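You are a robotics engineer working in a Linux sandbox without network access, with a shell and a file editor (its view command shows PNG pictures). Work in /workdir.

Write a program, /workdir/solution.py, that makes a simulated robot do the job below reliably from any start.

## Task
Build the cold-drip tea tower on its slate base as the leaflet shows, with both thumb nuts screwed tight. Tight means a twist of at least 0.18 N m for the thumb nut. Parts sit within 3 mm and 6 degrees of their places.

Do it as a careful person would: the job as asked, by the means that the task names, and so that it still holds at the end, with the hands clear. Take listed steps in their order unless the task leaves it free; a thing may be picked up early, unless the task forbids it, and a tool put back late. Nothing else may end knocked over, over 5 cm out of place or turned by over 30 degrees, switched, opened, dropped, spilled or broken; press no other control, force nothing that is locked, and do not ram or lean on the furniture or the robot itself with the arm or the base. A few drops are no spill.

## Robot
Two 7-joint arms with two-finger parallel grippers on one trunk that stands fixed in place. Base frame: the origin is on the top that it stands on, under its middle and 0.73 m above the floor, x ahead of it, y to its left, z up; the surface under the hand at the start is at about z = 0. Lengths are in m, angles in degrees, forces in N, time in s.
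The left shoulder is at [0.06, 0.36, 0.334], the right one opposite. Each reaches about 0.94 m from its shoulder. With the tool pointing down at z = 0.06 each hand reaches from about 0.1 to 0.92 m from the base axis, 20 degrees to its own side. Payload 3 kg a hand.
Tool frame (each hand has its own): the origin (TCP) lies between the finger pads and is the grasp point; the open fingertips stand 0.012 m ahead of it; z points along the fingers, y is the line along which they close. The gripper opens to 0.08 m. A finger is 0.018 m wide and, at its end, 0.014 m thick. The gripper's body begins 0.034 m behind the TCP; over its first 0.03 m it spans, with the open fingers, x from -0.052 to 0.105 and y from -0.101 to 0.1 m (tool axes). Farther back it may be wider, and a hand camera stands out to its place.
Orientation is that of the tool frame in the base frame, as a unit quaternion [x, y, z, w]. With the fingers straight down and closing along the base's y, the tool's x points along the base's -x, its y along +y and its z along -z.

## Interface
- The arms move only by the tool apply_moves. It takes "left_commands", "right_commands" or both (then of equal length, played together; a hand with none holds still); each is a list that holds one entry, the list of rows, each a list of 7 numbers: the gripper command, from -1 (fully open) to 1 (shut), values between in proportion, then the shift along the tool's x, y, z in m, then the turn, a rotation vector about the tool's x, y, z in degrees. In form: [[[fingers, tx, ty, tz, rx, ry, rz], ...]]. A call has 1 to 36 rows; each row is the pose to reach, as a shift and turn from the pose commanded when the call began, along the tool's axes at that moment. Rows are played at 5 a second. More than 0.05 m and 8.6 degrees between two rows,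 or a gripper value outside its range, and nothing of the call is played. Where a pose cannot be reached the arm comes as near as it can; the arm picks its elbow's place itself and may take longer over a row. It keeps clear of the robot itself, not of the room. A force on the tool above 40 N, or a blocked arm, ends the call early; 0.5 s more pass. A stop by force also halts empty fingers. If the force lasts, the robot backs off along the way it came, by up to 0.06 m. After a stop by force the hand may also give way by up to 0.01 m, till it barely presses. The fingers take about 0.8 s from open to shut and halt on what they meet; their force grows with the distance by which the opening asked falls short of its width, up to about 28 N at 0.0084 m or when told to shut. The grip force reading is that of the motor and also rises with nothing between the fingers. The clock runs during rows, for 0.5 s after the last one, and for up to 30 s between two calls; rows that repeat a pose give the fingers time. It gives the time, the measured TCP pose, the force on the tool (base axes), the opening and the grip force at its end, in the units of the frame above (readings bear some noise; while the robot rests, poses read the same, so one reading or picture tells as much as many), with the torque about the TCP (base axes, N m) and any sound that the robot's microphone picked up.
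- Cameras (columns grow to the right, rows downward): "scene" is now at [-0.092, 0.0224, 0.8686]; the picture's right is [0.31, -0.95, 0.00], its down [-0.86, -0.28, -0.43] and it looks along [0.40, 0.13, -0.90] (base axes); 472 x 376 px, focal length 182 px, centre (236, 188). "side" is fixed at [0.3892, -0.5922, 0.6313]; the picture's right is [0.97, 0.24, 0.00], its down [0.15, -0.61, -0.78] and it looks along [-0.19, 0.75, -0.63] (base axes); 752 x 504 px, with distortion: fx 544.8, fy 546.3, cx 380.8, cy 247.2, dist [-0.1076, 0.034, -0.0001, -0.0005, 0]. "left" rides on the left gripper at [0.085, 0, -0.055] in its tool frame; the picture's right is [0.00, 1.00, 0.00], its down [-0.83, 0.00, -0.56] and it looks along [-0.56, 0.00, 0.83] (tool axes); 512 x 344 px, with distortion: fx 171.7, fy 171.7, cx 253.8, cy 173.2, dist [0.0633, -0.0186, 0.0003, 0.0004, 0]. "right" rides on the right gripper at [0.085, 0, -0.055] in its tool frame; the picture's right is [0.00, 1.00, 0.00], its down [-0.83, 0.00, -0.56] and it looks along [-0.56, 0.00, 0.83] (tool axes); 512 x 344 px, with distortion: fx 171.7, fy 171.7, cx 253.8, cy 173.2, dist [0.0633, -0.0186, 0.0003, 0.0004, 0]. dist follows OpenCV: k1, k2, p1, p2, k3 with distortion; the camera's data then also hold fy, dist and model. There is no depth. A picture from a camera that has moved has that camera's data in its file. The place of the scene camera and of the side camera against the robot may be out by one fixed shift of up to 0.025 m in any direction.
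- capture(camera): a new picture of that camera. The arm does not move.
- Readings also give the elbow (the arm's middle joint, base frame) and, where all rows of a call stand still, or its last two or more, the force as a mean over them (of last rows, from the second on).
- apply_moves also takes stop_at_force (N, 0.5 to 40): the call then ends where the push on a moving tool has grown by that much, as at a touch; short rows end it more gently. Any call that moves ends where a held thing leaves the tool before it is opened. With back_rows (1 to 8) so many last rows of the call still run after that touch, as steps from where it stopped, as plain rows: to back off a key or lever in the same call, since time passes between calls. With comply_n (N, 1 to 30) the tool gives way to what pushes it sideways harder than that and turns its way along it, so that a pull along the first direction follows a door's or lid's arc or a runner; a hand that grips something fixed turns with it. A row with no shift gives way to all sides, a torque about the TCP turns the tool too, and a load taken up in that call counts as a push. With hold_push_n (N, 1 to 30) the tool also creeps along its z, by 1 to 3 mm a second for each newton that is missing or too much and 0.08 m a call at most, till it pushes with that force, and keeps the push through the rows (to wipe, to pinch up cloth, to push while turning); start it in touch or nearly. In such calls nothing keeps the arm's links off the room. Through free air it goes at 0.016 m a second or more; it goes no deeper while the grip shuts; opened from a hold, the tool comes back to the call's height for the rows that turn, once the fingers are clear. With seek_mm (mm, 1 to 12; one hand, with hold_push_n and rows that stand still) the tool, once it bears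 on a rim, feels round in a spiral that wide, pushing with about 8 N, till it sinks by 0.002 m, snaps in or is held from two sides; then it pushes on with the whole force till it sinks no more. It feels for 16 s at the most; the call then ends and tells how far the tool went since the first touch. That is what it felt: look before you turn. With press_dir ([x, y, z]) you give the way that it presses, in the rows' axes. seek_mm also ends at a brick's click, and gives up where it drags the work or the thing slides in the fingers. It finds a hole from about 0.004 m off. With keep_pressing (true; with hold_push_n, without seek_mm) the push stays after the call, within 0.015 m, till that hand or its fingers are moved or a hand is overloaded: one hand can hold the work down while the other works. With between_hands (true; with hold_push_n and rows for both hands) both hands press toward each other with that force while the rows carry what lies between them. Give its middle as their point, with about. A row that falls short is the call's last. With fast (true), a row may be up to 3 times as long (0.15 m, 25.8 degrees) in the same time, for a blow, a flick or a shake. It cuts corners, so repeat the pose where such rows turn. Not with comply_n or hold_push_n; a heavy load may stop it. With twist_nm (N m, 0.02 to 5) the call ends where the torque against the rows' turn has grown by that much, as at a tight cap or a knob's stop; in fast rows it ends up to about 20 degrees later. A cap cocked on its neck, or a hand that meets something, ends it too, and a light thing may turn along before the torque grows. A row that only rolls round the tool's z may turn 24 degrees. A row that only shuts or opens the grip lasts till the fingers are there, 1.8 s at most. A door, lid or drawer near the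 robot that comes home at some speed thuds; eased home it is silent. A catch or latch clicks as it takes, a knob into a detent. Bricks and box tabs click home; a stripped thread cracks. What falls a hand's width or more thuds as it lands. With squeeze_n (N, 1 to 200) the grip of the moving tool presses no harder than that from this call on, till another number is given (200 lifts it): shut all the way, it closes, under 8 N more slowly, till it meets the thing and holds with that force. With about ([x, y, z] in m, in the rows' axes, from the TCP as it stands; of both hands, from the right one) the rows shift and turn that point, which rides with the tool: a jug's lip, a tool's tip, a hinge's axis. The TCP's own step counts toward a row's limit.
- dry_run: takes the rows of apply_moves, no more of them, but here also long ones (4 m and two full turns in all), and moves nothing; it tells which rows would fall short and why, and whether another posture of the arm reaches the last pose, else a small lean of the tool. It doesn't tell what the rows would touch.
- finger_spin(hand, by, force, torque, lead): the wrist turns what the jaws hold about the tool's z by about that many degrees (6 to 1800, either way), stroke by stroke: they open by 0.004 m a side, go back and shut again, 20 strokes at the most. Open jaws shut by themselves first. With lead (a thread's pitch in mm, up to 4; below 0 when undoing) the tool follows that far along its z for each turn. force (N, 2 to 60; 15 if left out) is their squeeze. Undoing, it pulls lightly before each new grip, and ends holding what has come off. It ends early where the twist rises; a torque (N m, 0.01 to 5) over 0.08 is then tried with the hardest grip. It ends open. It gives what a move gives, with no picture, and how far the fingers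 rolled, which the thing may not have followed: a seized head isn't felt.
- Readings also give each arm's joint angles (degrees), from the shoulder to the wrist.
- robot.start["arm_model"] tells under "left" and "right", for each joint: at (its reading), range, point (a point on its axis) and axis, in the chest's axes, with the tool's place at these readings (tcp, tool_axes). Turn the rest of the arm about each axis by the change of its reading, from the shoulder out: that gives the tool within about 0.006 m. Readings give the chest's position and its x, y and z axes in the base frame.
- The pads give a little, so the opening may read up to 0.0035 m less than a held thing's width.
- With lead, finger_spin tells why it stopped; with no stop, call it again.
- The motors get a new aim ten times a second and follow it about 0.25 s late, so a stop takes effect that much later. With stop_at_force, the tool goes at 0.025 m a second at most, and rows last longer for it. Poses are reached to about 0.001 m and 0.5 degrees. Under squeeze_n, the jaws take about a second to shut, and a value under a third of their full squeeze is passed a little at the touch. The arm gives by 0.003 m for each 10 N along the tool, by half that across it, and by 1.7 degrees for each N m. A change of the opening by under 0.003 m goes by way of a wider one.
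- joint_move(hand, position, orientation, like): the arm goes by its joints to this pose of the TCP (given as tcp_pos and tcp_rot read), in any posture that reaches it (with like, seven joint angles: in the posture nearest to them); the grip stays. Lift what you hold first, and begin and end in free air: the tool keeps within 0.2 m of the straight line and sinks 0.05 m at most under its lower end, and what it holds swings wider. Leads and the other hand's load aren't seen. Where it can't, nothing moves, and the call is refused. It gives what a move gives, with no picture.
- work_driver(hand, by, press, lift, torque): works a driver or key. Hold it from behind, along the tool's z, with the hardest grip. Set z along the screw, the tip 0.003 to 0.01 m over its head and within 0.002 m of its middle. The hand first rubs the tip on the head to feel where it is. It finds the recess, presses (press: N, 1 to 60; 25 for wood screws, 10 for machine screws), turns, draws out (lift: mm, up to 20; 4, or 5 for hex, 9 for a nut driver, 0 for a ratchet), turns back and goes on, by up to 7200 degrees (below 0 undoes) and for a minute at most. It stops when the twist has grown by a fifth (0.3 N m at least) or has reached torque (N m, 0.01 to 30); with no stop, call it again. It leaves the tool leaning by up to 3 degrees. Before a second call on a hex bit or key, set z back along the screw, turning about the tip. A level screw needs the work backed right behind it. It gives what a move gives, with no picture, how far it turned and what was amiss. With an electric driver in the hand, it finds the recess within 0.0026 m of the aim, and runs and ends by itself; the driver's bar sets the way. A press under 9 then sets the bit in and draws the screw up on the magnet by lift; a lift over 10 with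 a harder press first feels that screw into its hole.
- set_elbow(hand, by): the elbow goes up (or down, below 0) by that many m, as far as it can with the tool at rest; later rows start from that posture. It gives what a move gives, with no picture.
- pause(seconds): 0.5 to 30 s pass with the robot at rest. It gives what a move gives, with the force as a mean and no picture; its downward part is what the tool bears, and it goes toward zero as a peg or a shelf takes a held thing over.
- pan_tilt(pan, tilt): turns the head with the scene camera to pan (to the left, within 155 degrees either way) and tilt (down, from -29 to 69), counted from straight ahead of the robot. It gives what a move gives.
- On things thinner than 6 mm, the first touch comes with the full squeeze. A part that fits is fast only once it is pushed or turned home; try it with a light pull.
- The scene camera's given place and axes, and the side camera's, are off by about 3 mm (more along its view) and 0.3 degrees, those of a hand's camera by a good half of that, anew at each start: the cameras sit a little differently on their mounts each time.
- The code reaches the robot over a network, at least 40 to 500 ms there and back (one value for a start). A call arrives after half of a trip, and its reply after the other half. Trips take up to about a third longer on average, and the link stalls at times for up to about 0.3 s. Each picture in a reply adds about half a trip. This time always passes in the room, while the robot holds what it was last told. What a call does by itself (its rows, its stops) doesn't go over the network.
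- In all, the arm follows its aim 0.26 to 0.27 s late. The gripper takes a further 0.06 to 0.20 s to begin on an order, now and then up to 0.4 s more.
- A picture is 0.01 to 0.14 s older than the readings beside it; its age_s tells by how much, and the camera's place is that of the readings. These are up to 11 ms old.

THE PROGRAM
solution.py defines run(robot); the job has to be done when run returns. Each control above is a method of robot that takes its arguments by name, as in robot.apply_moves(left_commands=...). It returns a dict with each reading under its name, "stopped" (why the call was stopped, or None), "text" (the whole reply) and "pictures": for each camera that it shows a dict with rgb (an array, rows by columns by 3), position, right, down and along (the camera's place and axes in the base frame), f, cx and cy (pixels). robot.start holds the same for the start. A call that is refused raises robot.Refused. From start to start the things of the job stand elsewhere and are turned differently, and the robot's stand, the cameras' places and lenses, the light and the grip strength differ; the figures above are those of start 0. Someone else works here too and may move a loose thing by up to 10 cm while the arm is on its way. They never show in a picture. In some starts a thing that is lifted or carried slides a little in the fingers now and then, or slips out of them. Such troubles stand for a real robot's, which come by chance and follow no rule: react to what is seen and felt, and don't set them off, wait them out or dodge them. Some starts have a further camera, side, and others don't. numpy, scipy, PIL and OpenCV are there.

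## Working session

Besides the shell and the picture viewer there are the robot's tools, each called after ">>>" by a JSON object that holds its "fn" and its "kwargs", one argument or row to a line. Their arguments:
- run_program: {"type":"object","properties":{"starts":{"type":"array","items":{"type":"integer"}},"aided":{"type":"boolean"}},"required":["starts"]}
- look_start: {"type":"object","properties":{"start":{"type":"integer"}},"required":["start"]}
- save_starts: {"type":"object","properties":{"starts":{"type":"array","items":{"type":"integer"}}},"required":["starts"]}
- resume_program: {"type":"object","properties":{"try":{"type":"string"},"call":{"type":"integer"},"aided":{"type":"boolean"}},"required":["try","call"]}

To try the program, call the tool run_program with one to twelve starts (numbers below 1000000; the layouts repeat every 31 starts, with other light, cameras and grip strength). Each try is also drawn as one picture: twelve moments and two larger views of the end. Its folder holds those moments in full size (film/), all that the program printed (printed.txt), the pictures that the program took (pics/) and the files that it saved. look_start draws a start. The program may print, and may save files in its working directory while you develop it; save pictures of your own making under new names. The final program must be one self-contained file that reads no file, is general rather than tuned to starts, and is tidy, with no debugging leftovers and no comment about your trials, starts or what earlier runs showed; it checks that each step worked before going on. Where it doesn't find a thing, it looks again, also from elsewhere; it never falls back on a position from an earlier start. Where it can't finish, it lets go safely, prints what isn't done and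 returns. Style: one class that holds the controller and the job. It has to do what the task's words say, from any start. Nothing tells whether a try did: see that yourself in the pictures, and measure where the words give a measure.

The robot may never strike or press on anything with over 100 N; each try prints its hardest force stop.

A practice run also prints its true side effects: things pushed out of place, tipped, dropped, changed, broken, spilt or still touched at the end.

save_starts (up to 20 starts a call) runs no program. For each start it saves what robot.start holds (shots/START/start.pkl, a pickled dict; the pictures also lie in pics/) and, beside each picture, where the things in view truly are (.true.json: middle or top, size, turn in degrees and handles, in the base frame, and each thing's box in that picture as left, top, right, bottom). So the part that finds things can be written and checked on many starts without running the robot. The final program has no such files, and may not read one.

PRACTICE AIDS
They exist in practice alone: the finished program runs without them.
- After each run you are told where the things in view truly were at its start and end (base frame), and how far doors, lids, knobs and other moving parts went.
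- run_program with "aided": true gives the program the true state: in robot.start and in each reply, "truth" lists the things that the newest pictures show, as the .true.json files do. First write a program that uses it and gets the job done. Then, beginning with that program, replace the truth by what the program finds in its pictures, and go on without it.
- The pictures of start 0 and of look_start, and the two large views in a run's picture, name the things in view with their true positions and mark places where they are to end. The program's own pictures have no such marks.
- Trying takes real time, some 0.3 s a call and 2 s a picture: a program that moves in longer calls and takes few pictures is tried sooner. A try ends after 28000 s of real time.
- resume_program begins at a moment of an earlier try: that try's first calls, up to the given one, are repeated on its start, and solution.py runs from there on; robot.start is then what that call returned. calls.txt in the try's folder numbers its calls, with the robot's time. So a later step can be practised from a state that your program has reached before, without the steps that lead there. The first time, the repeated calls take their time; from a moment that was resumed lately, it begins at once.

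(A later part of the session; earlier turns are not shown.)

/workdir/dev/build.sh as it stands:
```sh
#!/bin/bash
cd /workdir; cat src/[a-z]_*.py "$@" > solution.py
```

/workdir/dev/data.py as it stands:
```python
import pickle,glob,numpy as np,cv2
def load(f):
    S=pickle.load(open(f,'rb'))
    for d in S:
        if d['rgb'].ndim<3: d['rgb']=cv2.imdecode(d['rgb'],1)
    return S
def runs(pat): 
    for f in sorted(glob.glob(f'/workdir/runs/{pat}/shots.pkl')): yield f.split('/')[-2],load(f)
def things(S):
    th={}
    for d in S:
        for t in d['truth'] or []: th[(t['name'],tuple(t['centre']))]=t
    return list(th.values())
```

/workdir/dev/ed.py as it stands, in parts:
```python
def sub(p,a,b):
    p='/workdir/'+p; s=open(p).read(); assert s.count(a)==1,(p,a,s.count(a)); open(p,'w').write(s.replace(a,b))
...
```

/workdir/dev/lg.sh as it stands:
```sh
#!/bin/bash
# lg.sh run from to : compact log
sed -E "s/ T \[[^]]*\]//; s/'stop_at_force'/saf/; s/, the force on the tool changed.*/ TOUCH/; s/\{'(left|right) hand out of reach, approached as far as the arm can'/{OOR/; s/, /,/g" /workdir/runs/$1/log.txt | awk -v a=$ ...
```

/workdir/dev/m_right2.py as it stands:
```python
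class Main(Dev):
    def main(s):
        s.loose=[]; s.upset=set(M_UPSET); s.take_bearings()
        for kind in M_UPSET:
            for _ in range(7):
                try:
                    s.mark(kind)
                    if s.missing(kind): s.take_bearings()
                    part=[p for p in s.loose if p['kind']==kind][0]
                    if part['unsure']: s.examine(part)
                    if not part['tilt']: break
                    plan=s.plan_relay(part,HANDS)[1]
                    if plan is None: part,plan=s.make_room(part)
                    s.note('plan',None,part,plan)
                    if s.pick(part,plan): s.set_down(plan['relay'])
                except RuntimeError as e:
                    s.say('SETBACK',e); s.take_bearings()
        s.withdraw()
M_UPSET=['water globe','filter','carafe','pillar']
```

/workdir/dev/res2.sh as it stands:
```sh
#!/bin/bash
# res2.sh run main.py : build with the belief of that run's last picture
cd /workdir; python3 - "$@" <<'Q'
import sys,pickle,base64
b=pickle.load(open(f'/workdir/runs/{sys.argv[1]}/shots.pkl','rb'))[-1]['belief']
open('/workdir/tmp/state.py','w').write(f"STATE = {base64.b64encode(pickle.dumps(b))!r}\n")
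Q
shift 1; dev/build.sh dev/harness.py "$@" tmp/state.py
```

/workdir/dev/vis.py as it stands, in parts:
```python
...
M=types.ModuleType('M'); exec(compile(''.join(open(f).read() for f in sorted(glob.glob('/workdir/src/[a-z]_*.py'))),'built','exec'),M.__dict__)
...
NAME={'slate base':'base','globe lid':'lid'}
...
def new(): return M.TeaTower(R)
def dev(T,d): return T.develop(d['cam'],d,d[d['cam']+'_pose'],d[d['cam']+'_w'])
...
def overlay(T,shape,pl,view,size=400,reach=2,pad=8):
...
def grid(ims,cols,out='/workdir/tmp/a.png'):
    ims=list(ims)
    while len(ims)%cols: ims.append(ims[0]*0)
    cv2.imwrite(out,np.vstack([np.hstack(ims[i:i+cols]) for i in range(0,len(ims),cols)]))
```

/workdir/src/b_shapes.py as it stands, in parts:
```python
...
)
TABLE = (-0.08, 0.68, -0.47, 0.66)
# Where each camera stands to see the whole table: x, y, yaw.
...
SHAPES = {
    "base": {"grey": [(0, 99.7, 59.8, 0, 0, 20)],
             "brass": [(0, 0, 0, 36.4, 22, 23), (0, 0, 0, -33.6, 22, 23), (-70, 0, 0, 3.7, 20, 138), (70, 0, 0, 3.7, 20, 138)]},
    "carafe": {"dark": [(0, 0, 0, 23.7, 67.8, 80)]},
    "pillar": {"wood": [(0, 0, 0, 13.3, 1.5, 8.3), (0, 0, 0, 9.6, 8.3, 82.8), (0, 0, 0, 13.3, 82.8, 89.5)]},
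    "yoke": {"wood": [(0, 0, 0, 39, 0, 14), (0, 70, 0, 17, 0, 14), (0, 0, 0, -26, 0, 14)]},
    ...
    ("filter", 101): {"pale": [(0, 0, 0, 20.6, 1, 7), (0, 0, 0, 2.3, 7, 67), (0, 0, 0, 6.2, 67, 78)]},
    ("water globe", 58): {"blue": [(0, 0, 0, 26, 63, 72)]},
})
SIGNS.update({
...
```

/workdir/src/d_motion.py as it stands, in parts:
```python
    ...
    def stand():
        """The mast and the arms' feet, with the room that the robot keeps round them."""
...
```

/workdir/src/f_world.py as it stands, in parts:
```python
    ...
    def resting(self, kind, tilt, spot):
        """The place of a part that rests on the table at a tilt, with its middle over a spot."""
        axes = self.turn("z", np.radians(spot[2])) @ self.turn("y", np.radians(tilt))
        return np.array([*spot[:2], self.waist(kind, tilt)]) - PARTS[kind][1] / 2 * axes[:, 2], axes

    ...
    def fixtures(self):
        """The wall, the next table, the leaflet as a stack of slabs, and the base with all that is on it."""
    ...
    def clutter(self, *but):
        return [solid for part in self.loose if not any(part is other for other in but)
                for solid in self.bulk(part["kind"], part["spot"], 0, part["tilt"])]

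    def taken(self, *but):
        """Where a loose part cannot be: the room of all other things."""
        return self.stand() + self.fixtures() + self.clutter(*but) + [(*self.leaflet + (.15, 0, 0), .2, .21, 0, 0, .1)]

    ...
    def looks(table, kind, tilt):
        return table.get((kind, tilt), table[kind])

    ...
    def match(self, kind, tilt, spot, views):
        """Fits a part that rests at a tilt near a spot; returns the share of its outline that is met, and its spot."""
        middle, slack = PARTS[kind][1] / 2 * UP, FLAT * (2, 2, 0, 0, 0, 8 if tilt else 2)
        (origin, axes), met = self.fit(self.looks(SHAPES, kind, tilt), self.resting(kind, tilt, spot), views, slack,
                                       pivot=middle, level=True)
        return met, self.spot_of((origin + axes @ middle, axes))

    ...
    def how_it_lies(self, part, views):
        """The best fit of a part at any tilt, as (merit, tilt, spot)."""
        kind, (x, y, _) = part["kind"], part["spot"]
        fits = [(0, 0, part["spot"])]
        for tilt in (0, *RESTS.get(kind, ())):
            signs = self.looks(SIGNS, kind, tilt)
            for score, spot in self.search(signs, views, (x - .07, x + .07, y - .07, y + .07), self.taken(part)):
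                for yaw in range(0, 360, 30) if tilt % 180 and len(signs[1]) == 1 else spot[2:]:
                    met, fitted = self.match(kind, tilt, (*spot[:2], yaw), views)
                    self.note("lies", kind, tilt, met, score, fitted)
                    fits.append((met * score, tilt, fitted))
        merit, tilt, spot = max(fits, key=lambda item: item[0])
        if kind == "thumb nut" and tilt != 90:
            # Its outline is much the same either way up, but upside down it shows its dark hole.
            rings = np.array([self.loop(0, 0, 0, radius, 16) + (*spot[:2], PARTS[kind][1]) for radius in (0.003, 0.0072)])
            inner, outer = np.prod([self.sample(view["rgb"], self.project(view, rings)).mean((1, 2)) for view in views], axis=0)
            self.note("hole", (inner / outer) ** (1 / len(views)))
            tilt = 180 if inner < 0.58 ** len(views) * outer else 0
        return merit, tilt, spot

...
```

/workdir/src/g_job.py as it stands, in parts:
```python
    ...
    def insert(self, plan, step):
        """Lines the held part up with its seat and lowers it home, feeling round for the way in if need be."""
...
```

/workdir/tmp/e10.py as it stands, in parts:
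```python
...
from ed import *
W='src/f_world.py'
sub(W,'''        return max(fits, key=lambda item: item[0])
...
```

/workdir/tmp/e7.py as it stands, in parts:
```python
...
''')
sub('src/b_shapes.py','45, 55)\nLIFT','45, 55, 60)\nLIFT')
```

```bash
cd /workdir && python3 - <<'E'
import sys; sys.path.insert(0,'dev')
from ed import *
sub('src/b_shapes.py','TABLE = (-0.08,','TABLE = (-0.05,')
sub('src/f_world.py','''        return self.stand() + self.fixtures() + self.clutter(*but) + [(*self.leaflet + (.15, 0, 0), .2, .21, 0, 0, .1)]''',
'''        hidden = [(*self.leaflet + (.15, 0, 0), .2, .21, 0, 0, .1), (-.05, 0, 0, .05, 0, .075, 0, .1)]
        return self.stand() + self.fixtures() + self.clutter(*but) + hidden''')
E
W=200 dev/lg.sh 028_start8 0 9999 | grep -E "HOLE|EXAMINED|PLAN|SHOWS|SETBACK|PLACED|TRUTH|STOCK (water|filter|cara|pill)|LIES|MARK" | cut -c1-200 | head -90
```

```text
   0  538.8 MARK recover
  26  610.7 STOCK pillar 90 0.9569 [  0.4595   0.123  110.0003]
  26  610.7 STOCK pillar 0 0.754 [0.1247 0.0157 0.    ]
  26  610.7 STOCK carafe 90 0.8734 [  0.3414   0.189  228.0794]
  26  610.7 STOCK water globe 58 0.7407 [  0.4904  -0.175  286.0435]
  26  610.7 STOCK filter 101 0.8135 [ 0.2028  0.2361 -1.9615]
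  26  610.7 TRUTH [('carafe',[0.343,0.19,0.036],90),('pillar',[0.459,0.124,0.014],90),('filter',[0.206,0.236,0.014],101),('water globe',[0.53,-0.207,0.036],58)]
  26  610.7 MARK water globe
  36  645.4 LIES water globe 0 0.2438 0.5403 [ 0.4937 -0.2023 -0.2543]
  36  645.4 LIES water globe 58 0.4887 0.7313 [  0.5285  -0.208  170.5347]
  36  645.4 EXAMINED water globe 58 [  0.5285  -0.208  170.5347] err [-1.5,-1.0] z [-0.016,0.088] tilt 58
  36  645.4 PLAN right lean 0 yaws 180.0 None relay [array([ 0.5 ,-0.26, 0.  ]),0,np.int64(58),np.float64(330.0)] at [528.5,-208.0] 58
  39  650.4 SETBACK the water globe is not where it was
  39  650.4 MARK recover
  63  715.8 STOCK water globe 58 0.756 [ 0.481  -0.2211 31.2074]
  63  715.8 TRUTH [('carafe',[0.343,0.19,0.036],90),('pillar',[0.459,0.124,0.014],90),('filter',[0.206,0.236,0.014],101),('water globe',[0.53,-0.207,0.036],58)]
  63  715.8 MARK water globe
  73  735.9 LIES water globe 0 0.33 0.5866 [ 0.4983 -0.2039  0.243 ]
  73  735.9 LIES water globe 58 0.4481 0.7058 [  0.5287  -0.2082 169.7036]
  73  735.9 EXAMINED water globe 58 [  0.5287  -0.2082 169.7036] err [-1.3,-1.2] z [-0.016,0.088] tilt 58
  73  735.9 PLAN right lean 0 yaws 180.0 None relay [array([ 0.5 ,-0.26, 0.  ]),0,np.int64(58),np.float64(330.0)] at [528.7,-208.2] 58
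  76  741.2 SETBACK the water globe is not where it was
  76  741.2 MARK recover
 100  806.4 STOCK water globe 58 0.7563 [ 0.4809 -0.2217 31.4464]
 100  806.4 TRUTH [('carafe',[0.343,0.19,0.036],90),('pillar',[0.459,0.124,0.014],90),('filter',[0.206,0.236,0.014],101),('water globe',[0.53,-0.207,0.036],58)]
 100  806.4 MARK water globe
 110  826.1 LIES water globe 0 0.3299 0.6152 [ 0.4988 -0.2036 -0.1027]
 110  826.1 LIES water globe 58 0.4348 0.7009 [  0.5287  -0.2083 169.4487]
 110  826.1 EXAMINED water globe 58 [  0.5287  -0.2083 169.4487] err [-1.3,-1.3] z [-0.016,0.088] tilt 58
 110  826.1 PLAN right lean 0 yaws 180.0 None relay [array([ 0.5 ,-0.26, 0.  ]),0,np.int64(58),np.float64(330.0)] at [528.7,-208.3] 58
 113  831.4 SETBACK the water globe is not where it was
 113  831.4 MARK recover
 137  896.8 STOCK water globe 58 0.7464 [ 0.481  -0.2211 30.9465]
 137  896.8 TRUTH [('carafe',[0.343,0.19,0.036],90),('pillar',[0.459,0.124,0.014],90),('filter',[0.206,0.236,0.014],101),('water globe',[0.53,-0.207,0.036],58)]
 137  896.8 MARK water globe
 147  916.6 LIES water globe 0 0.3511 0.6289 [ 0.4984 -0.2035  0.0745]
 147  916.6 LIES water globe 58 0.444 0.7033 [  0.5287  -0.2081 169.9136]
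 147  916.6 EXAMINED water globe 58 [  0.5287  -0.2081 169.9136] err [-1.3,-1.1] z [-0.016,0.088] tilt 58
 147  916.6 PLAN right lean 0 yaws 180.0 None relay [array([ 0.5 ,-0.26, 0.  ]),0,np.int64(58),np.float64(330.0)] at [528.7,-208.1] 58
 150  922.0 SETBACK the water globe is not where it was
 150  922.0 MARK recover
 174  987.3 STOCK water globe 58 0.7463 [ 0.4812 -0.2212 31.5353]
 174  987.3 TRUTH [('carafe',[0.343,0.19,0.036],90),('pillar',[0.459,0.124,0.014],90),('filter',[0.206,0.236,0.014],101),('water globe',[0.53,-0.207,0.036],58)]
 174  987.3 MARK water globe
 184 1007.3 LIES water globe 0 0.2276 0.5864 [ 0.4952 -0.2062  0.3987]
 184 1007.3 LIES water globe 58 0.4417 0.6714 [  0.5285  -0.2082 169.7297]
 184 1007.3 EXAMINED water globe 58 [  0.5285  -0.2082 169.7297] err [-1.5,-1.2] z [-0.016,0.088] tilt 58
 184 1007.3 PLAN right lean 0 yaws 180.0 None relay [array([ 0.5 ,-0.26, 0.  ]),0,np.int64(58),np.float64(330.0)] at [528.5,-208.2] 58
 187 1012.6 SETBACK the water globe is not where it was
 187 1012.6 MARK recover
 211 1077.9 STOCK water globe 58 0.7427 [ 0.4808 -0.2212 30.5975]
 211 1077.9 TRUTH [('carafe',[0.343,0.19,0.036],90),('pillar',[0.459,0.124,0.014],90),('filter',[0.206,0.236,0.014],101),('water globe',[0.53,-0.207,0.036],58)]
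 211 1077.9 MARK water globe
 221 1097.6 LIES water globe 0 0.3102 0.5748 [ 0.498  -0.204   0.2674]
 221 1097.6 LIES water globe 58 0.4291 0.6841 [  0.5287  -0.2082 169.9501]
 221 1097.6 EXAMINED water globe 58 [  0.5287  -0.2082 169.9501] err [-1.3,-1.2] z [-0.016,0.088] tilt 58
 221 1097.6 PLAN right lean 0 yaws 180.0 None relay [array([ 0.5 ,-0.26, 0.  ]),0,np.int64(58),np.float64(330.0)] at [528.7,-208.2] 58
 224 1102.9 SETBACK the water globe is not where it was
 224 1102.9 MARK recover
 248 1168.5 STOCK water globe 58 0.7574 [ 0.4809 -0.2216 31.8269]
 248 1168.5 TRUTH [('carafe',[0.343,0.19,0.036],90),('pillar',[0.459,0.124,0.014],90),('filter',[0.206,0.236,0.014],101),('water globe',[0.53,-0.207,0.036],58)]
 248 1168.5 MARK water globe
 258 1188.2 LIES water globe 0 0.328 0.6164 [ 0.4984 -0.2034 -0.0181]
 258 1188.2 LIES water globe 58 0.4549 0.6719 [  0.5284  -0.2083 169.7673]
 258 1188.2 EXAMINED water globe 58 [  0.5284  -0.2083 169.7673] err [-1.6,-1.3] z [-0.016,0.088] tilt 58
 258 1188.2 PLAN right lean 0 yaws 180.0 None relay [array([ 0.5 ,-0.26, 0.  ]),0,np.int64(58),np.float64(330.0)] at [528.4,-208.3] 58
 261 1193.5 SETBACK the water globe is not where it was
 261 1193.5 MARK recover
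 285 1259.1 STOCK water globe 58 0.7513 [ 0.4804 -0.2209 30.8475]
 285 1259.1 TRUTH [('carafe',[0.343,0.19,0.036],90),('pillar',[0.459,0.124,0.014],90),('filter',[0.206,0.236,0.014],101),('water globe',[0.53,-0.207,0.036],58)]
 285 1259.1 MARK filter
 295 1283.3 LIES filter 0 0.0738 0.4978 [ 0.1785  0.2402 -0.0003]
 295 1283.3 LIES filter 101 0.5716 0.9093 [ 0.2045  0.2361 -0.2589]
 295 1283.3 EXAMINED filter 101 [ 0.2045  0.2361 -0.2589] err [-1.5,0.1] z [-0.018,0.047] tilt 101
 295 1283.3 PLAN right lean 0 yaws 0.0 None relay [array([  0.58, -0.4 ,315.  ]),101,np.int64(0),np.float64(0.0)] at [204.5,236.1] 101
 312 1330.5 MARK filter
 322 1344.4 LIES filter 0 0.0562 0.5528 [ 0.558  -0.389  -0.0207]
 322 1344.4 LIES filter 101 0.6409 0.9302 [  0.5783  -0.4018 -42.8558]
 322 1344.4 EXAMINED filter 101 [  0.5783  -0.4018 -42.8558] err [-0.7,-0.8] z [-0.016,0.045] tilt 101
 322 1344.4 PLAN right lean -25 yaws 180.0 None relay [array([ 0.54,-0.36, 0.  ]),0,np.int64(70),np.float64(310.0)] at [578.3,-401.8] 101
 338 1388.8 MARK filter
 348 1403.9 LIES filter 0 0.9488 0.9302 [ 0.5418 -0.3653 -0.2113]
 348 1403.9 LIES filter 101 0.1006 0.4347 [  0.5556  -0.3816 -51.9258]
 348 1403.9 EXAMINED filter 0 [ 0.5418 -0.3653 -0.2113] err [-1.2,-1.3] z [0.0,0.078] tilt 0
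 348 1403.9 MARK carafe
 354 1418.8 LIES carafe 0 0.1042 0.4976 [ 0.3345  0.1784 -0.1548]
 354 1418.8 LIES carafe 90 0.2275 0.8526 [ 0.3151  0.1266 49.561 ]
 354 1418.8 EXAMINED carafe 90 [ 0.3151  0.1266 49.561 ] err [-27.9,-63.4] z [-0.008,0.08] tilt 90
 354 1418.8 PLAN right lean -15 yaws 180.0 None relay [array([0.3 ,0.22,0.  ]),0,np.int64(70),np.float64(350.0)] at [315.1,126.6] 90
 357 1426.1 SETBACK the carafe is not where it was
```

```bash
cd /workdir && W=200 dev/lg.sh 028_start8 36 39; W=200 dev/lg.sh 028_start8 349 9999 | grep -E "HOLE|EXAMINED|PLAN|SHOWS|SETBACK|PLACED|STOCK (water|filter|cara|pill)|LIES|SEEN" | cut -c1-160 | head -60
cat > tmp/g4.py <<'E'
import sys; sys.path[:0]=['dev','tmp']
from vis import *
S=load('runs/028_start8/shots.pkl')
ims=[]
for kind,tilt,sp,rng in (('water globe',58,(.53,-.207,170),(27,39)),('carafe',90,(.343,.19,229),(349,357))):
  for d in S:
    if rng[0]<=d['n']<=rng[1]:
        T=new(); T.mount=d['belief']['mount']; v=dev(T,d)
        met,s2=T.match(kind,tilt,sp,[v]); print(d['n'],d['tag'],met,s2)
        ims.append(overlay(T,T.looks(M.SHAPES,kind,tilt),T.resting(kind,tilt,s2),v,pad=60))
grid(ims,3)
E
OMP_NUM_THREADS=1 python3 tmp/g4.py
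```

```text
  36  645.4     r 1r  p [526.7,-158.6,125.1] [53.2,-0.2] F [0.6,-0.2,-0.8] w 0.0797 0.2 q [22,14,1,136,-1,30,-29]  
  36  645.4 LIES water globe 0 0.2438 0.5403 [ 0.4937 -0.2023 -0.2543]
  36  645.4 LIES water globe 58 0.4887 0.7313 [  0.5285  -0.208  170.5347]
  36  645.4 EXAMINED water globe 58 [  0.5285  -0.208  170.5347] err [-1.5,-1.0] z [-0.016,0.088] tilt 58
  36  645.4 PLAN right lean 0 yaws 180.0 None relay [array([ 0.5 ,-0.26, 0.  ]),0,np.int64(58),np.float64(330.0)] at [528.5,-208.0] 58
  37  649.2     r 14r  p [493.8,-202.4,156.7] [-9.5,0.2] F [-0.2,-0.6,0.3] w 0.0705 0.0 q [26,3,-6,145,1,32,29]  
  38  650.4     r joint_move  p [493.9,-202.1,157.8] [-9.5,0.2] F [0.5,0.2,0.1] w 0.0705 0.1 q [26,3,-6,145,1,32,29]  
  39  650.4 SEEN water globe 0.012 0.243 0
  39  650.4 SEEN water globe 0.13 0.243 0
  39  650.4 FIND water globe False moved [0.0,0.0] err [-1.5,-1.0] z [-0.016,0.088] tilt 58
  39  650.4 SETBACK the water globe is not where it was
  39  650.4 MARK recover
 354 1418.8 LIES carafe 0 0.1042 0.4976 [ 0.3345  0.1784 -0.1548]
 354 1418.8 LIES carafe 90 0.2275 0.8526 [ 0.3151  0.1266 49.561 ]
 354 1418.8 EXAMINED carafe 90 [ 0.3151  0.1266 49.561 ] err [-27.9,-63.4] z [-0.008,0.08] tilt 90
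 354 1418.8 PLAN right lean -15 yaws 180.0 None relay [array([0.3 ,0.22,0.  ]),0,np.int64(70),np.float64(350.0)] at [315.1,126.6] 90
 357 1426.1 SEEN carafe 0.012 0.2471 0
 357 1426.1 SEEN carafe 0.13 0.2471 0
 357 1426.1 SETBACK the carafe is not where it was
 382 1497.1 STOCK carafe 90 0.8641 [  0.3412   0.1892 227.8662]
 388 1513.1 LIES carafe 0 0.1011 0.4937 [ 0.3111  0.1488 -0.7469]
 388 1513.1 LIES carafe 90 0.2274 0.8539 [ 0.3168  0.1261 50.3009]
 388 1513.1 EXAMINED carafe 90 [ 0.3168  0.1261 50.3009] err [-26.2,-63.9] z [-0.008,0.08] tilt 90
 388 1513.1 PLAN right lean -15 yaws 180.0 None relay [array([0.3 ,0.22,0.  ]),0,np.int64(70),np.float64(350.0)] at [316.8,126.1] 90
 391 1520.4 SEEN carafe 0.012 0.2281 0
 391 1520.4 SEEN carafe 0.13 0.2281 0
 391 1520.4 SETBACK the carafe is not where it was
 416 1591.7 STOCK carafe 90 0.867 [  0.3412   0.1892 228.4997]
 422 1607.2 LIES carafe 0 0.1002 0.4856 [ 0.3124  0.1478 -0.4218]
 422 1607.2 LIES carafe 90 0.23 0.851 [ 0.3162  0.1263 50.3166]
 422 1607.2 EXAMINED carafe 90 [ 0.3162  0.1263 50.3166] err [-26.8,-63.7] z [-0.008,0.08] tilt 90
 422 1607.2 PLAN right lean -15 yaws 180.0 None relay [array([0.3 ,0.22,0.  ]),0,np.int64(70),np.float64(350.0)] at [316.2,126.3] 90
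 425 1614.4 SEEN carafe 0.012 0.199 0
 425 1614.4 SEEN carafe 0.13 0.199 0
 425 1614.4 SETBACK the carafe is not where it was
 450 1686.7 STOCK carafe 90 0.8537 [  0.3415   0.1888 228.0134]
 456 1702.0 LIES carafe 0 0.1245 0.4846 [ 0.335   0.1784 -0.0634]
 456 1702.0 LIES carafe 90 0.1994 0.851 [ 0.3175  0.1245 49.3222]
 456 1702.0 EXAMINED carafe 90 [ 0.3175  0.1245 49.3222] err [-25.5,-65.5] z [-0.008,0.08] tilt 90
 456 1702.0 PLAN right lean -15 yaws 180.0 None relay [array([0.3 ,0.22,0.  ]),0,np.int64(70),np.float64(350.0)] at [317.5,124.5] 90
 459 1709.2 SEEN carafe 0.012 0.16 0
 459 1709.2 SEEN carafe 0.13 0.16 0
 459 1709.2 SETBACK the carafe is not where it was
 484 1780.2 STOCK carafe 90 0.8624 [  0.3415   0.1887 227.5342]
 490 1796.1 LIES carafe 0 0.0921 0.4886 [ 0.3122  0.1479 -0.3229]
 490 1796.1 LIES carafe 90 0.2567 0.8553 [ 0.3163  0.1259 50.1192]
 490 1796.1 EXAMINED carafe 90 [ 0.3163  0.1259 50.1192] err [-26.7,-64.1] z [-0.008,0.08] tilt 90
 490 1796.1 PLAN right lean -15 yaws 180.0 None relay [array([0.3 ,0.22,0.  ]),0,np.int64(70),np.float64(350.0)] at [316.3,125.9] 90
 493 1803.4 SEEN carafe 0.012 0.2654 0
 493 1803.4 SEEN carafe 0.13 0.2654 0
 493 1803.4 SETBACK the carafe is not where it was
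 518 1875.8 STOCK carafe 90 0.868 [  0.3415   0.189  228.2702]
 524 1891.9 LIES carafe 0 0.1247 0.4805 [ 0.3346  0.1788 -0.0544]
 524 1891.9 LIES carafe 90 0.2513 0.8465 [ 0.3147  0.1268 49.3717]
 524 1891.9 EXAMINED carafe 90 [ 0.3147  0.1268 49.3717] err [-28.3,-63.2] z [-0.008,0.08] tilt 90
 524 1891.9 PLAN right lean -15 yaws 180.0 None relay [array([0.3 ,0.22,0.  ]),0,np.int64(70),np.float64(350.0)] at [314.7,126.8] 90
 527 1899.2 SEEN carafe 0.012 0.2584 0
 527 1899.2 SEEN carafe 0.13 0.2584 0
 527 1899.2 SETBACK the carafe is not where it was
 552 1970.6 STOCK carafe 90 0.8748 [  0.3415   0.1888 228.5454]
 558 1988.6 LIES carafe 0 0.0919 0.4971 [ 0.3124  0.1478 -0.5941]
 558 1988.6 LIES carafe 90 0.2431 0.8551 [ 0.3154  0.1264 49.6156]
 558 1988.6 EXAMINED carafe 90 [ 0.3154  0.1264 49.6156] err [-27.6,-63.6] z [-0.008,0.08] tilt 90
 558 1988.6 PLAN right lean -15 yaws 180.0 None relay [array([0.3 ,0.22,0.  ]),0,np.int64(70),np.float64(350.0)] at [315.4,126.4] 90
 561 1996.0 SEEN carafe 0.012 0.1991 0
 561 1996.0 SEEN carafe 0.13 0.1991 0
 561 1996.0 SETBACK the carafe is not where it was
 586 2068.6 STOCK carafe 90 0.8679 [  0.3411   0.1888 227.7536]
 601 2109.2 LIES pillar 0 0.173 0.3529 [ 0.4459  0.1519 -0.0276]
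 601 2109.2 LIES pillar 90 0.8911 0.9302 [  0.4601   0.1226 110.7789]
 601 2109.2 EXAMINED pillar 90 [  0.4601   0.1226 110.7789] err [1.1,-1.4] z [-0.003,0.03] tilt 90
 601 2109.2 PLAN right lean 0 yaws 45.0 None relay [array([  0.18,  0.2 ,270.  ]),90,np.int64(0),np.float64(0.0)] at [460.1,122.6] 90
30 view_from 0.29135768455855643 [  0.53  -0.2  179.82]
35 view_from 0.6650560989424035 [  0.53  -0.21 169.71]
39 pick 0.24121665880765494 [  0.53  -0.21 171.53]
351 view_from 0.5183074883639048 [   0.34    0.19 -130.8 ]
354 view_from 0.7991667498560513 [   0.34    0.19 -130.48]
357 pick 0.5418487312510992 [   0.34    0.19 -126.97]
```

View /workdir/tmp/a.png

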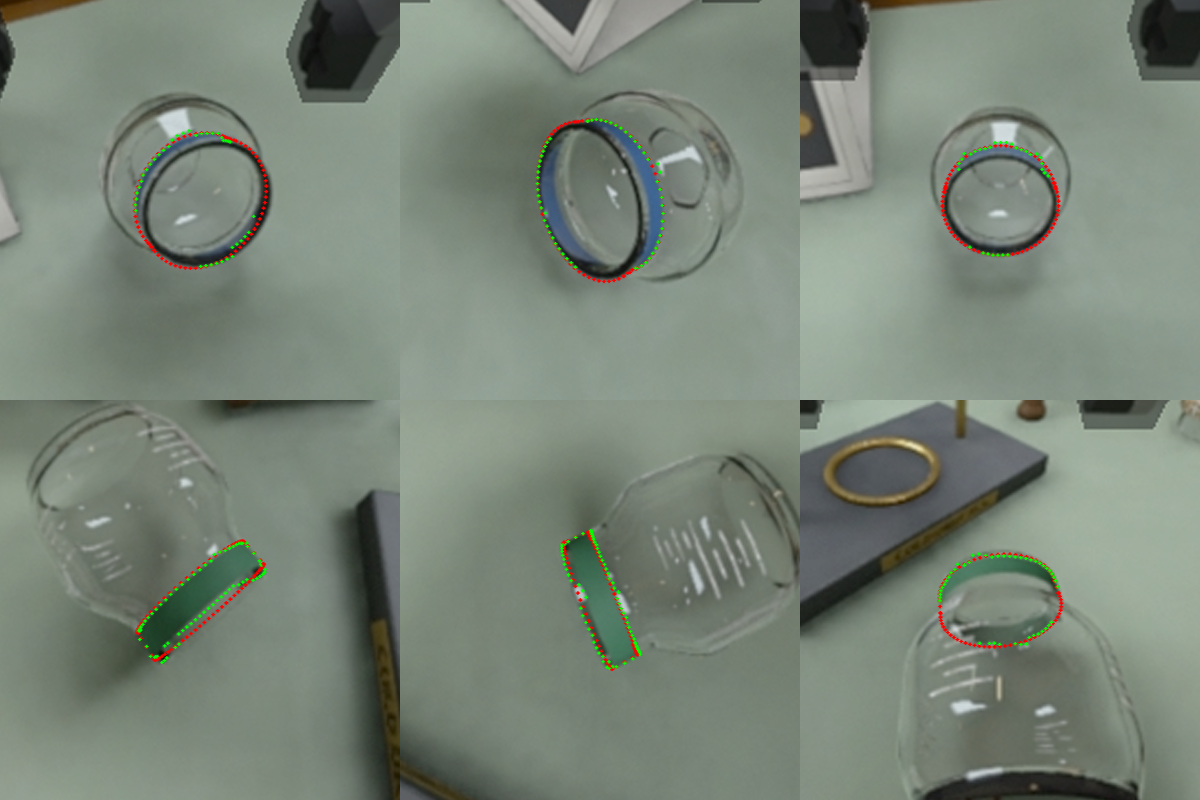

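```bash
cd /workdir && cat > tmp/g5.py <<'E'
import sys; sys.path[:0]=['dev','tmp']
from vis import *
S=load('runs/028_start8/shots.pkl')
for name,shape in (('blue',{"blue": [(0, 0, 0, 26, 63, 72)]}),('dark',M.SHAPES['water globe']),('lip',{"lip": [(0, 0, 0, 25.8, 63.6, 73.7)]})):
  M.SHAPES['water globe',58]=shape
  for d in S:
    if 27<=d['n']<=39 or 64<=d['n']<=76:
        T=new(); T.mount=d['belief']['mount']; v=dev(T,d); v['colours']['lip']=np.maximum(v['colours']['blue'],v['colours']['dark'])
        met,s2=T.match('water globe',58,(.53,-.207,170),[v]); print(name,d['n'],d['tag'],round(met,2),s2*(1000,1000,1))
E
OMP_NUM_THREADS=1 python3 tmp/g5.py
```

```text
blue 30 view_from 0.29 [ 529.26 -203.34  179.82]
blue 35 view_from 0.67 [ 528.46 -208.24  169.71]
blue 39 pick 0.24 [ 529.05 -207.8   171.53]
blue 67 view_from 0.13 [ 531.81 -209.37  168.65]
blue 72 view_from 0.64 [ 528.64 -208.29  169.52]
blue 76 pick 0.22 [ 529.15 -207.72  172.04]
dark 30 view_from 0.92 [ 529.34 -207.93  170.73]
dark 35 view_from 0.95 [ 529.65 -208.39  170.1 ]
dark 39 pick 0.79 [ 529.54 -208.51  170.18]
dark 67 view_from 0.88 [ 529.55 -208.43  170.12]
dark 72 view_from 0.98 [ 529.75 -208.79  169.79]
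dark 76 pick 0.75 [ 529.63 -208.08  170.23]
lip 30 view_from 0.92 [ 529.22 -207.84  170.93]
lip 35 view_from 0.94 [ 529.45 -208.38  169.86]
lip 39 pick 0.85 [ 529.52 -208.45  170.31]
lip 67 view_from 0.9 [ 529.47 -208.41  170.13]
lip 72 view_from 0.98 [ 529.53 -208.82  169.4 ]
lip 76 pick 0.84 [ 529.75 -208.06  170.39]
```

```bash
cd /workdir && python3 - <<'E'
import sys; sys.path.insert(0,'dev')
from ed import *
sub('src/b_shapes.py','''    ("water globe", 58): {"blue": [(0, 0, 0, 26, 63, 72)]},\n''','')
sub('src/f_world.py','''(x - .07, x + .07, y - .07, y + .07), self.taken(part)):''','''(x - .07, x + .07, y - .07, y + .07), self.taken(part),
                                           4 if len(signs[1]) > 1 else 1):''')
E
cat > tmp/g6.py <<'E'
import sys; sys.path[:0]=['dev','tmp']
from vis import *
for run in ('028_start8','027_start4'):
  S=load(f'runs/{run}/shots.pkl')
  E=[i for i,d in enumerate(S) if 'examine' in d['who']]
  for i in E[::2]:
    D=S[i:i+2]; b=D[1]['belief']; T=new(); T.__dict__.update(b); V=[dev(T,d) for d in D]
    c=np.mean([d['position'] for d in D],0)
    part=min([p for p in T.loose if p['unsure']],key=lambda p:np.linalg.norm(p['spot'][:2]-c[:2]))
    out=[]; T.note=lambda *a: out.append(a) if a[0]=='lies' else 0
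    t0=time.time(); m,tilt,sp=T.how_it_lies(part,V)
    tr=min([t for t in things(D) if NAME.get(t['name'],t['name'])==part['kind']] or [dict(centre=[9,9],tilt=-1)],key=lambda t:np.linalg.norm(np.array(t['centre'][:2])-sp[:2]))
    second=max([a[3]*a[4] for a in out if a[2]!=tilt or np.linalg.norm(a[5][:2]-sp[:2])>.01]+[0])
    print(run,D[0]['n'],part['kind'],f'{m:.2f}/{second:.2f}',tilt,tr['tilt'],np.round(1000*(sp[:2]-tr['centre'][:2]),1),f'{time.time()-t0:.0f}s',flush=True)
E
OMP_NUM_THREADS=1 timeout 560 python3 tmp/g6.py
```

```text
028_start8 30 water globe 0.68/0.16 58 58 [-0.5 -1.3] 0s
028_start8 67 water globe 0.65/0.34 58 58 [-0.3 -1.6] 0s
028_start8 104 water globe 0.66/0.35 58 58 [-0.3 -1.7] 0s
028_start8 141 water globe 0.67/0.33 58 58 [-0.3 -1.8] 0s
028_start8 178 water globe 0.62/0.26 58 58 [-0.5 -1.6] 0s
028_start8 215 water globe 0.64/0.34 58 58 [-0.3 -1.8] 0s
028_start8 252 water globe 0.62/0.30 58 58 [-0.6 -1.6] 0s
028_start8 289 filter 0.52/0.04 101 101 [-1.5  0.1] 0s
028_start8 316 filter 0.60/0.03 101 101 [-0.7 -0.8] 0s
028_start8 342 filter 0.88/0.04 0 0 [-1.2 -1.3] 0s
028_start8 351 carafe 0.49/0.19 90 90 [-1.1 -0.8] 0s
028_start8 385 carafe 0.50/0.19 90 90 [-1.  -0.7] 0s
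028_start8 419 carafe 0.54/0.20 90 90 [-1.4 -0.6] 0s
028_start8 453 carafe 0.54/0.17 90 90 [-1.2 -0.9] 0s
028_start8 487 carafe 0.51/0.22 90 90 [-1.2 -0.7] 0s
028_start8 521 carafe 0.50/0.21 90 90 [-1.1 -0.9] 0s
028_start8 555 carafe 0.51/0.21 90 90 [-0.9 -0.5] 0s
028_start8 595 pillar 0.83/0.19 90 90 [ 1.1 -1.4] 0s
028_start8 642 pillar 0.47/0.08 0 0 [-0.4 -0.6] 0s
027_start4 29 carafe 0.56/0.31 90 90 [ 1.1 -0.1] 0s
027_start4 51 carafe 0.80/0.04 0 0 [ 0.9 -0.1] 0s
027_start4 85 pillar 0.59/0.17 90 90 [-0.5  0.1] 0s
027_start4 110 pillar 0.75/0.18 90 90 [1.4 0.6] 0s
027_start4 133 pillar 0.60/0.13 0 0 [ 0.8 -0.1] 0s
027_start4 168 pillar 0.71/0.15 90 90 [1.  0.2] 0s
027_start4 193 pillar 0.68/0.16 0 0 [0.3 1.1] 0s
027_start4 237 yoke 0.54/0.00 0 0 [0.7 0.6] 0s
027_start4 271 thumb nut 0.63/0.63 180 180 [1.2 1.2] 0s
027_start4 300 thumb nut 0.74/0.36 90 90 [ 0.9 -0.2] 0s
027_start4 334 thumb nut 0.82/0.49 0 0 [ 1.2 -0.4] 0s
027_start4 415 thumb nut 0.74/0.66 180 180 [ 1.  -0.2] 0s
027_start4 440 thumb nut 0.81/0.44 90 90 [1.1 0.1] 0s
027_start4 466 thumb nut 0.89/0.60 0 0 [0.5 0.2] 0s
027_start4 541 leaf chamber 0.35/0.00 0 0 [-0.6  1.1] 0s
027_start4 593 filter 0.47/0.06 101 101 [2.6 1.2] 0s
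027_start4 632 filter 0.03/0.02 101 101 [149.  -64.7] 0s
027_start4 666 filter 0.41/0.06 101 101 [2.5 1.3] 0s
027_start4 705 filter 0.40/0.04 101 101 [2.5 1.1] 0s
027_start4 744 filter 0.42/0.05 101 101 [2.5 0.8] 0s
027_start4 783 filter 0.04/0.03 0 101 [172.  -55.6] 0s
027_start4 817 filter 0.36/0.06 101 101 [2.3 1.3] 0s
```

```bash
cd /workdir && sed -i "s/^M_UPSET=.*/M_UPSET=['water globe','carafe','filter','pillar']/; s/for kind in M_UPSET:/for kind in M_UPSET[:2]:/" dev/m_right2.py && dev/res2.sh 024_start8 dev/m_right2.py
```

```text
(no output)
```

>>> {"fn": "resume_program", "kwargs": {
  "try": "024_start8",
  "call": 232,
  "aided": true
}}

```text
start 8: the program ran to its end; ended at 772 s after 92 calls; force stops 0; side effects: none; picture: runs/029_start8/film.png
truly, at the start (base frame, m): slate base middle [0.293, 0.034, 0.07], turned -178.0 degrees; carafe middle [0.327, 0.173, 0.04], turned 154.0 degrees; pillar middle [0.47, 0.094, 0.045], turned -178.0 degrees; pillar middle [0.125, 0.018, 0.045], turned 172.0 degrees; yoke middle [0.453, 0.308, 0.007], turned -96.0 degrees; leaf chamber middle [0.124, 0.151, 0.034], turned -109.0 degrees; filter middle [0.213, 0.237, 0.039], turned 165.0 degrees; drip valve middle [0.311, -0.154, 0.02], turned -176.0 degrees; water globe middle [0.486, -0.2, 0.037], turned -96.0 degrees; globe lid middle [0.304, -0.312, 0.014], turned 11.0 degrees; thumb nut middle [0.216, 0.317, 0.011], turned -77.0 degrees; thumb nut middle [0.447, 0.048, 0.011], turned 73.0 degrees; leaflet middle [0.645, 0.081, 0.133], turned -89.0 degrees
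truly, at the end (base frame, m): slate base middle [0.293, 0.034, 0.07], turned -178.0 degrees; carafe middle [0.398, -0.139, 0.04], turned -85.0 degrees; pillar middle [0.459, 0.124, 0.014], turned -159.0 degrees; pillar middle [0.125, 0.018, 0.045], turned 172.0 degrees; yoke middle [0.453, 0.308, 0.007], turned -96.0 degrees; leaf chamber middle [0.036, 0.137, 0.034], turned -109.0 degrees; filter middle [0.206, 0.236, 0.014], turned 53.0 degrees; drip valve middle [0.256, -0.164, 0.02], turned -178.0 degrees; water globe middle [0.5, -0.259, 0.037], turned -116.0 degrees; globe lid middle [0.233, -0.351, 0.014], turned 11.0 degrees; thumb nut middle [0.216, 0.317, 0.011], turned -77.0 degrees; thumb nut middle [0.447, 0.048, 0.011], turned 73.0 degrees
built 0 cpu 27
```

```bash
cd /workdir && cp -r src tmp/src_3 && dev/build.sh dev/harness.py && python3 -c "import ast;ast.parse(open('solution.py').read())" && df -h /workdir | tail -1
```

```text
/dev/vda        252G  3.1G   79G   4% /
```

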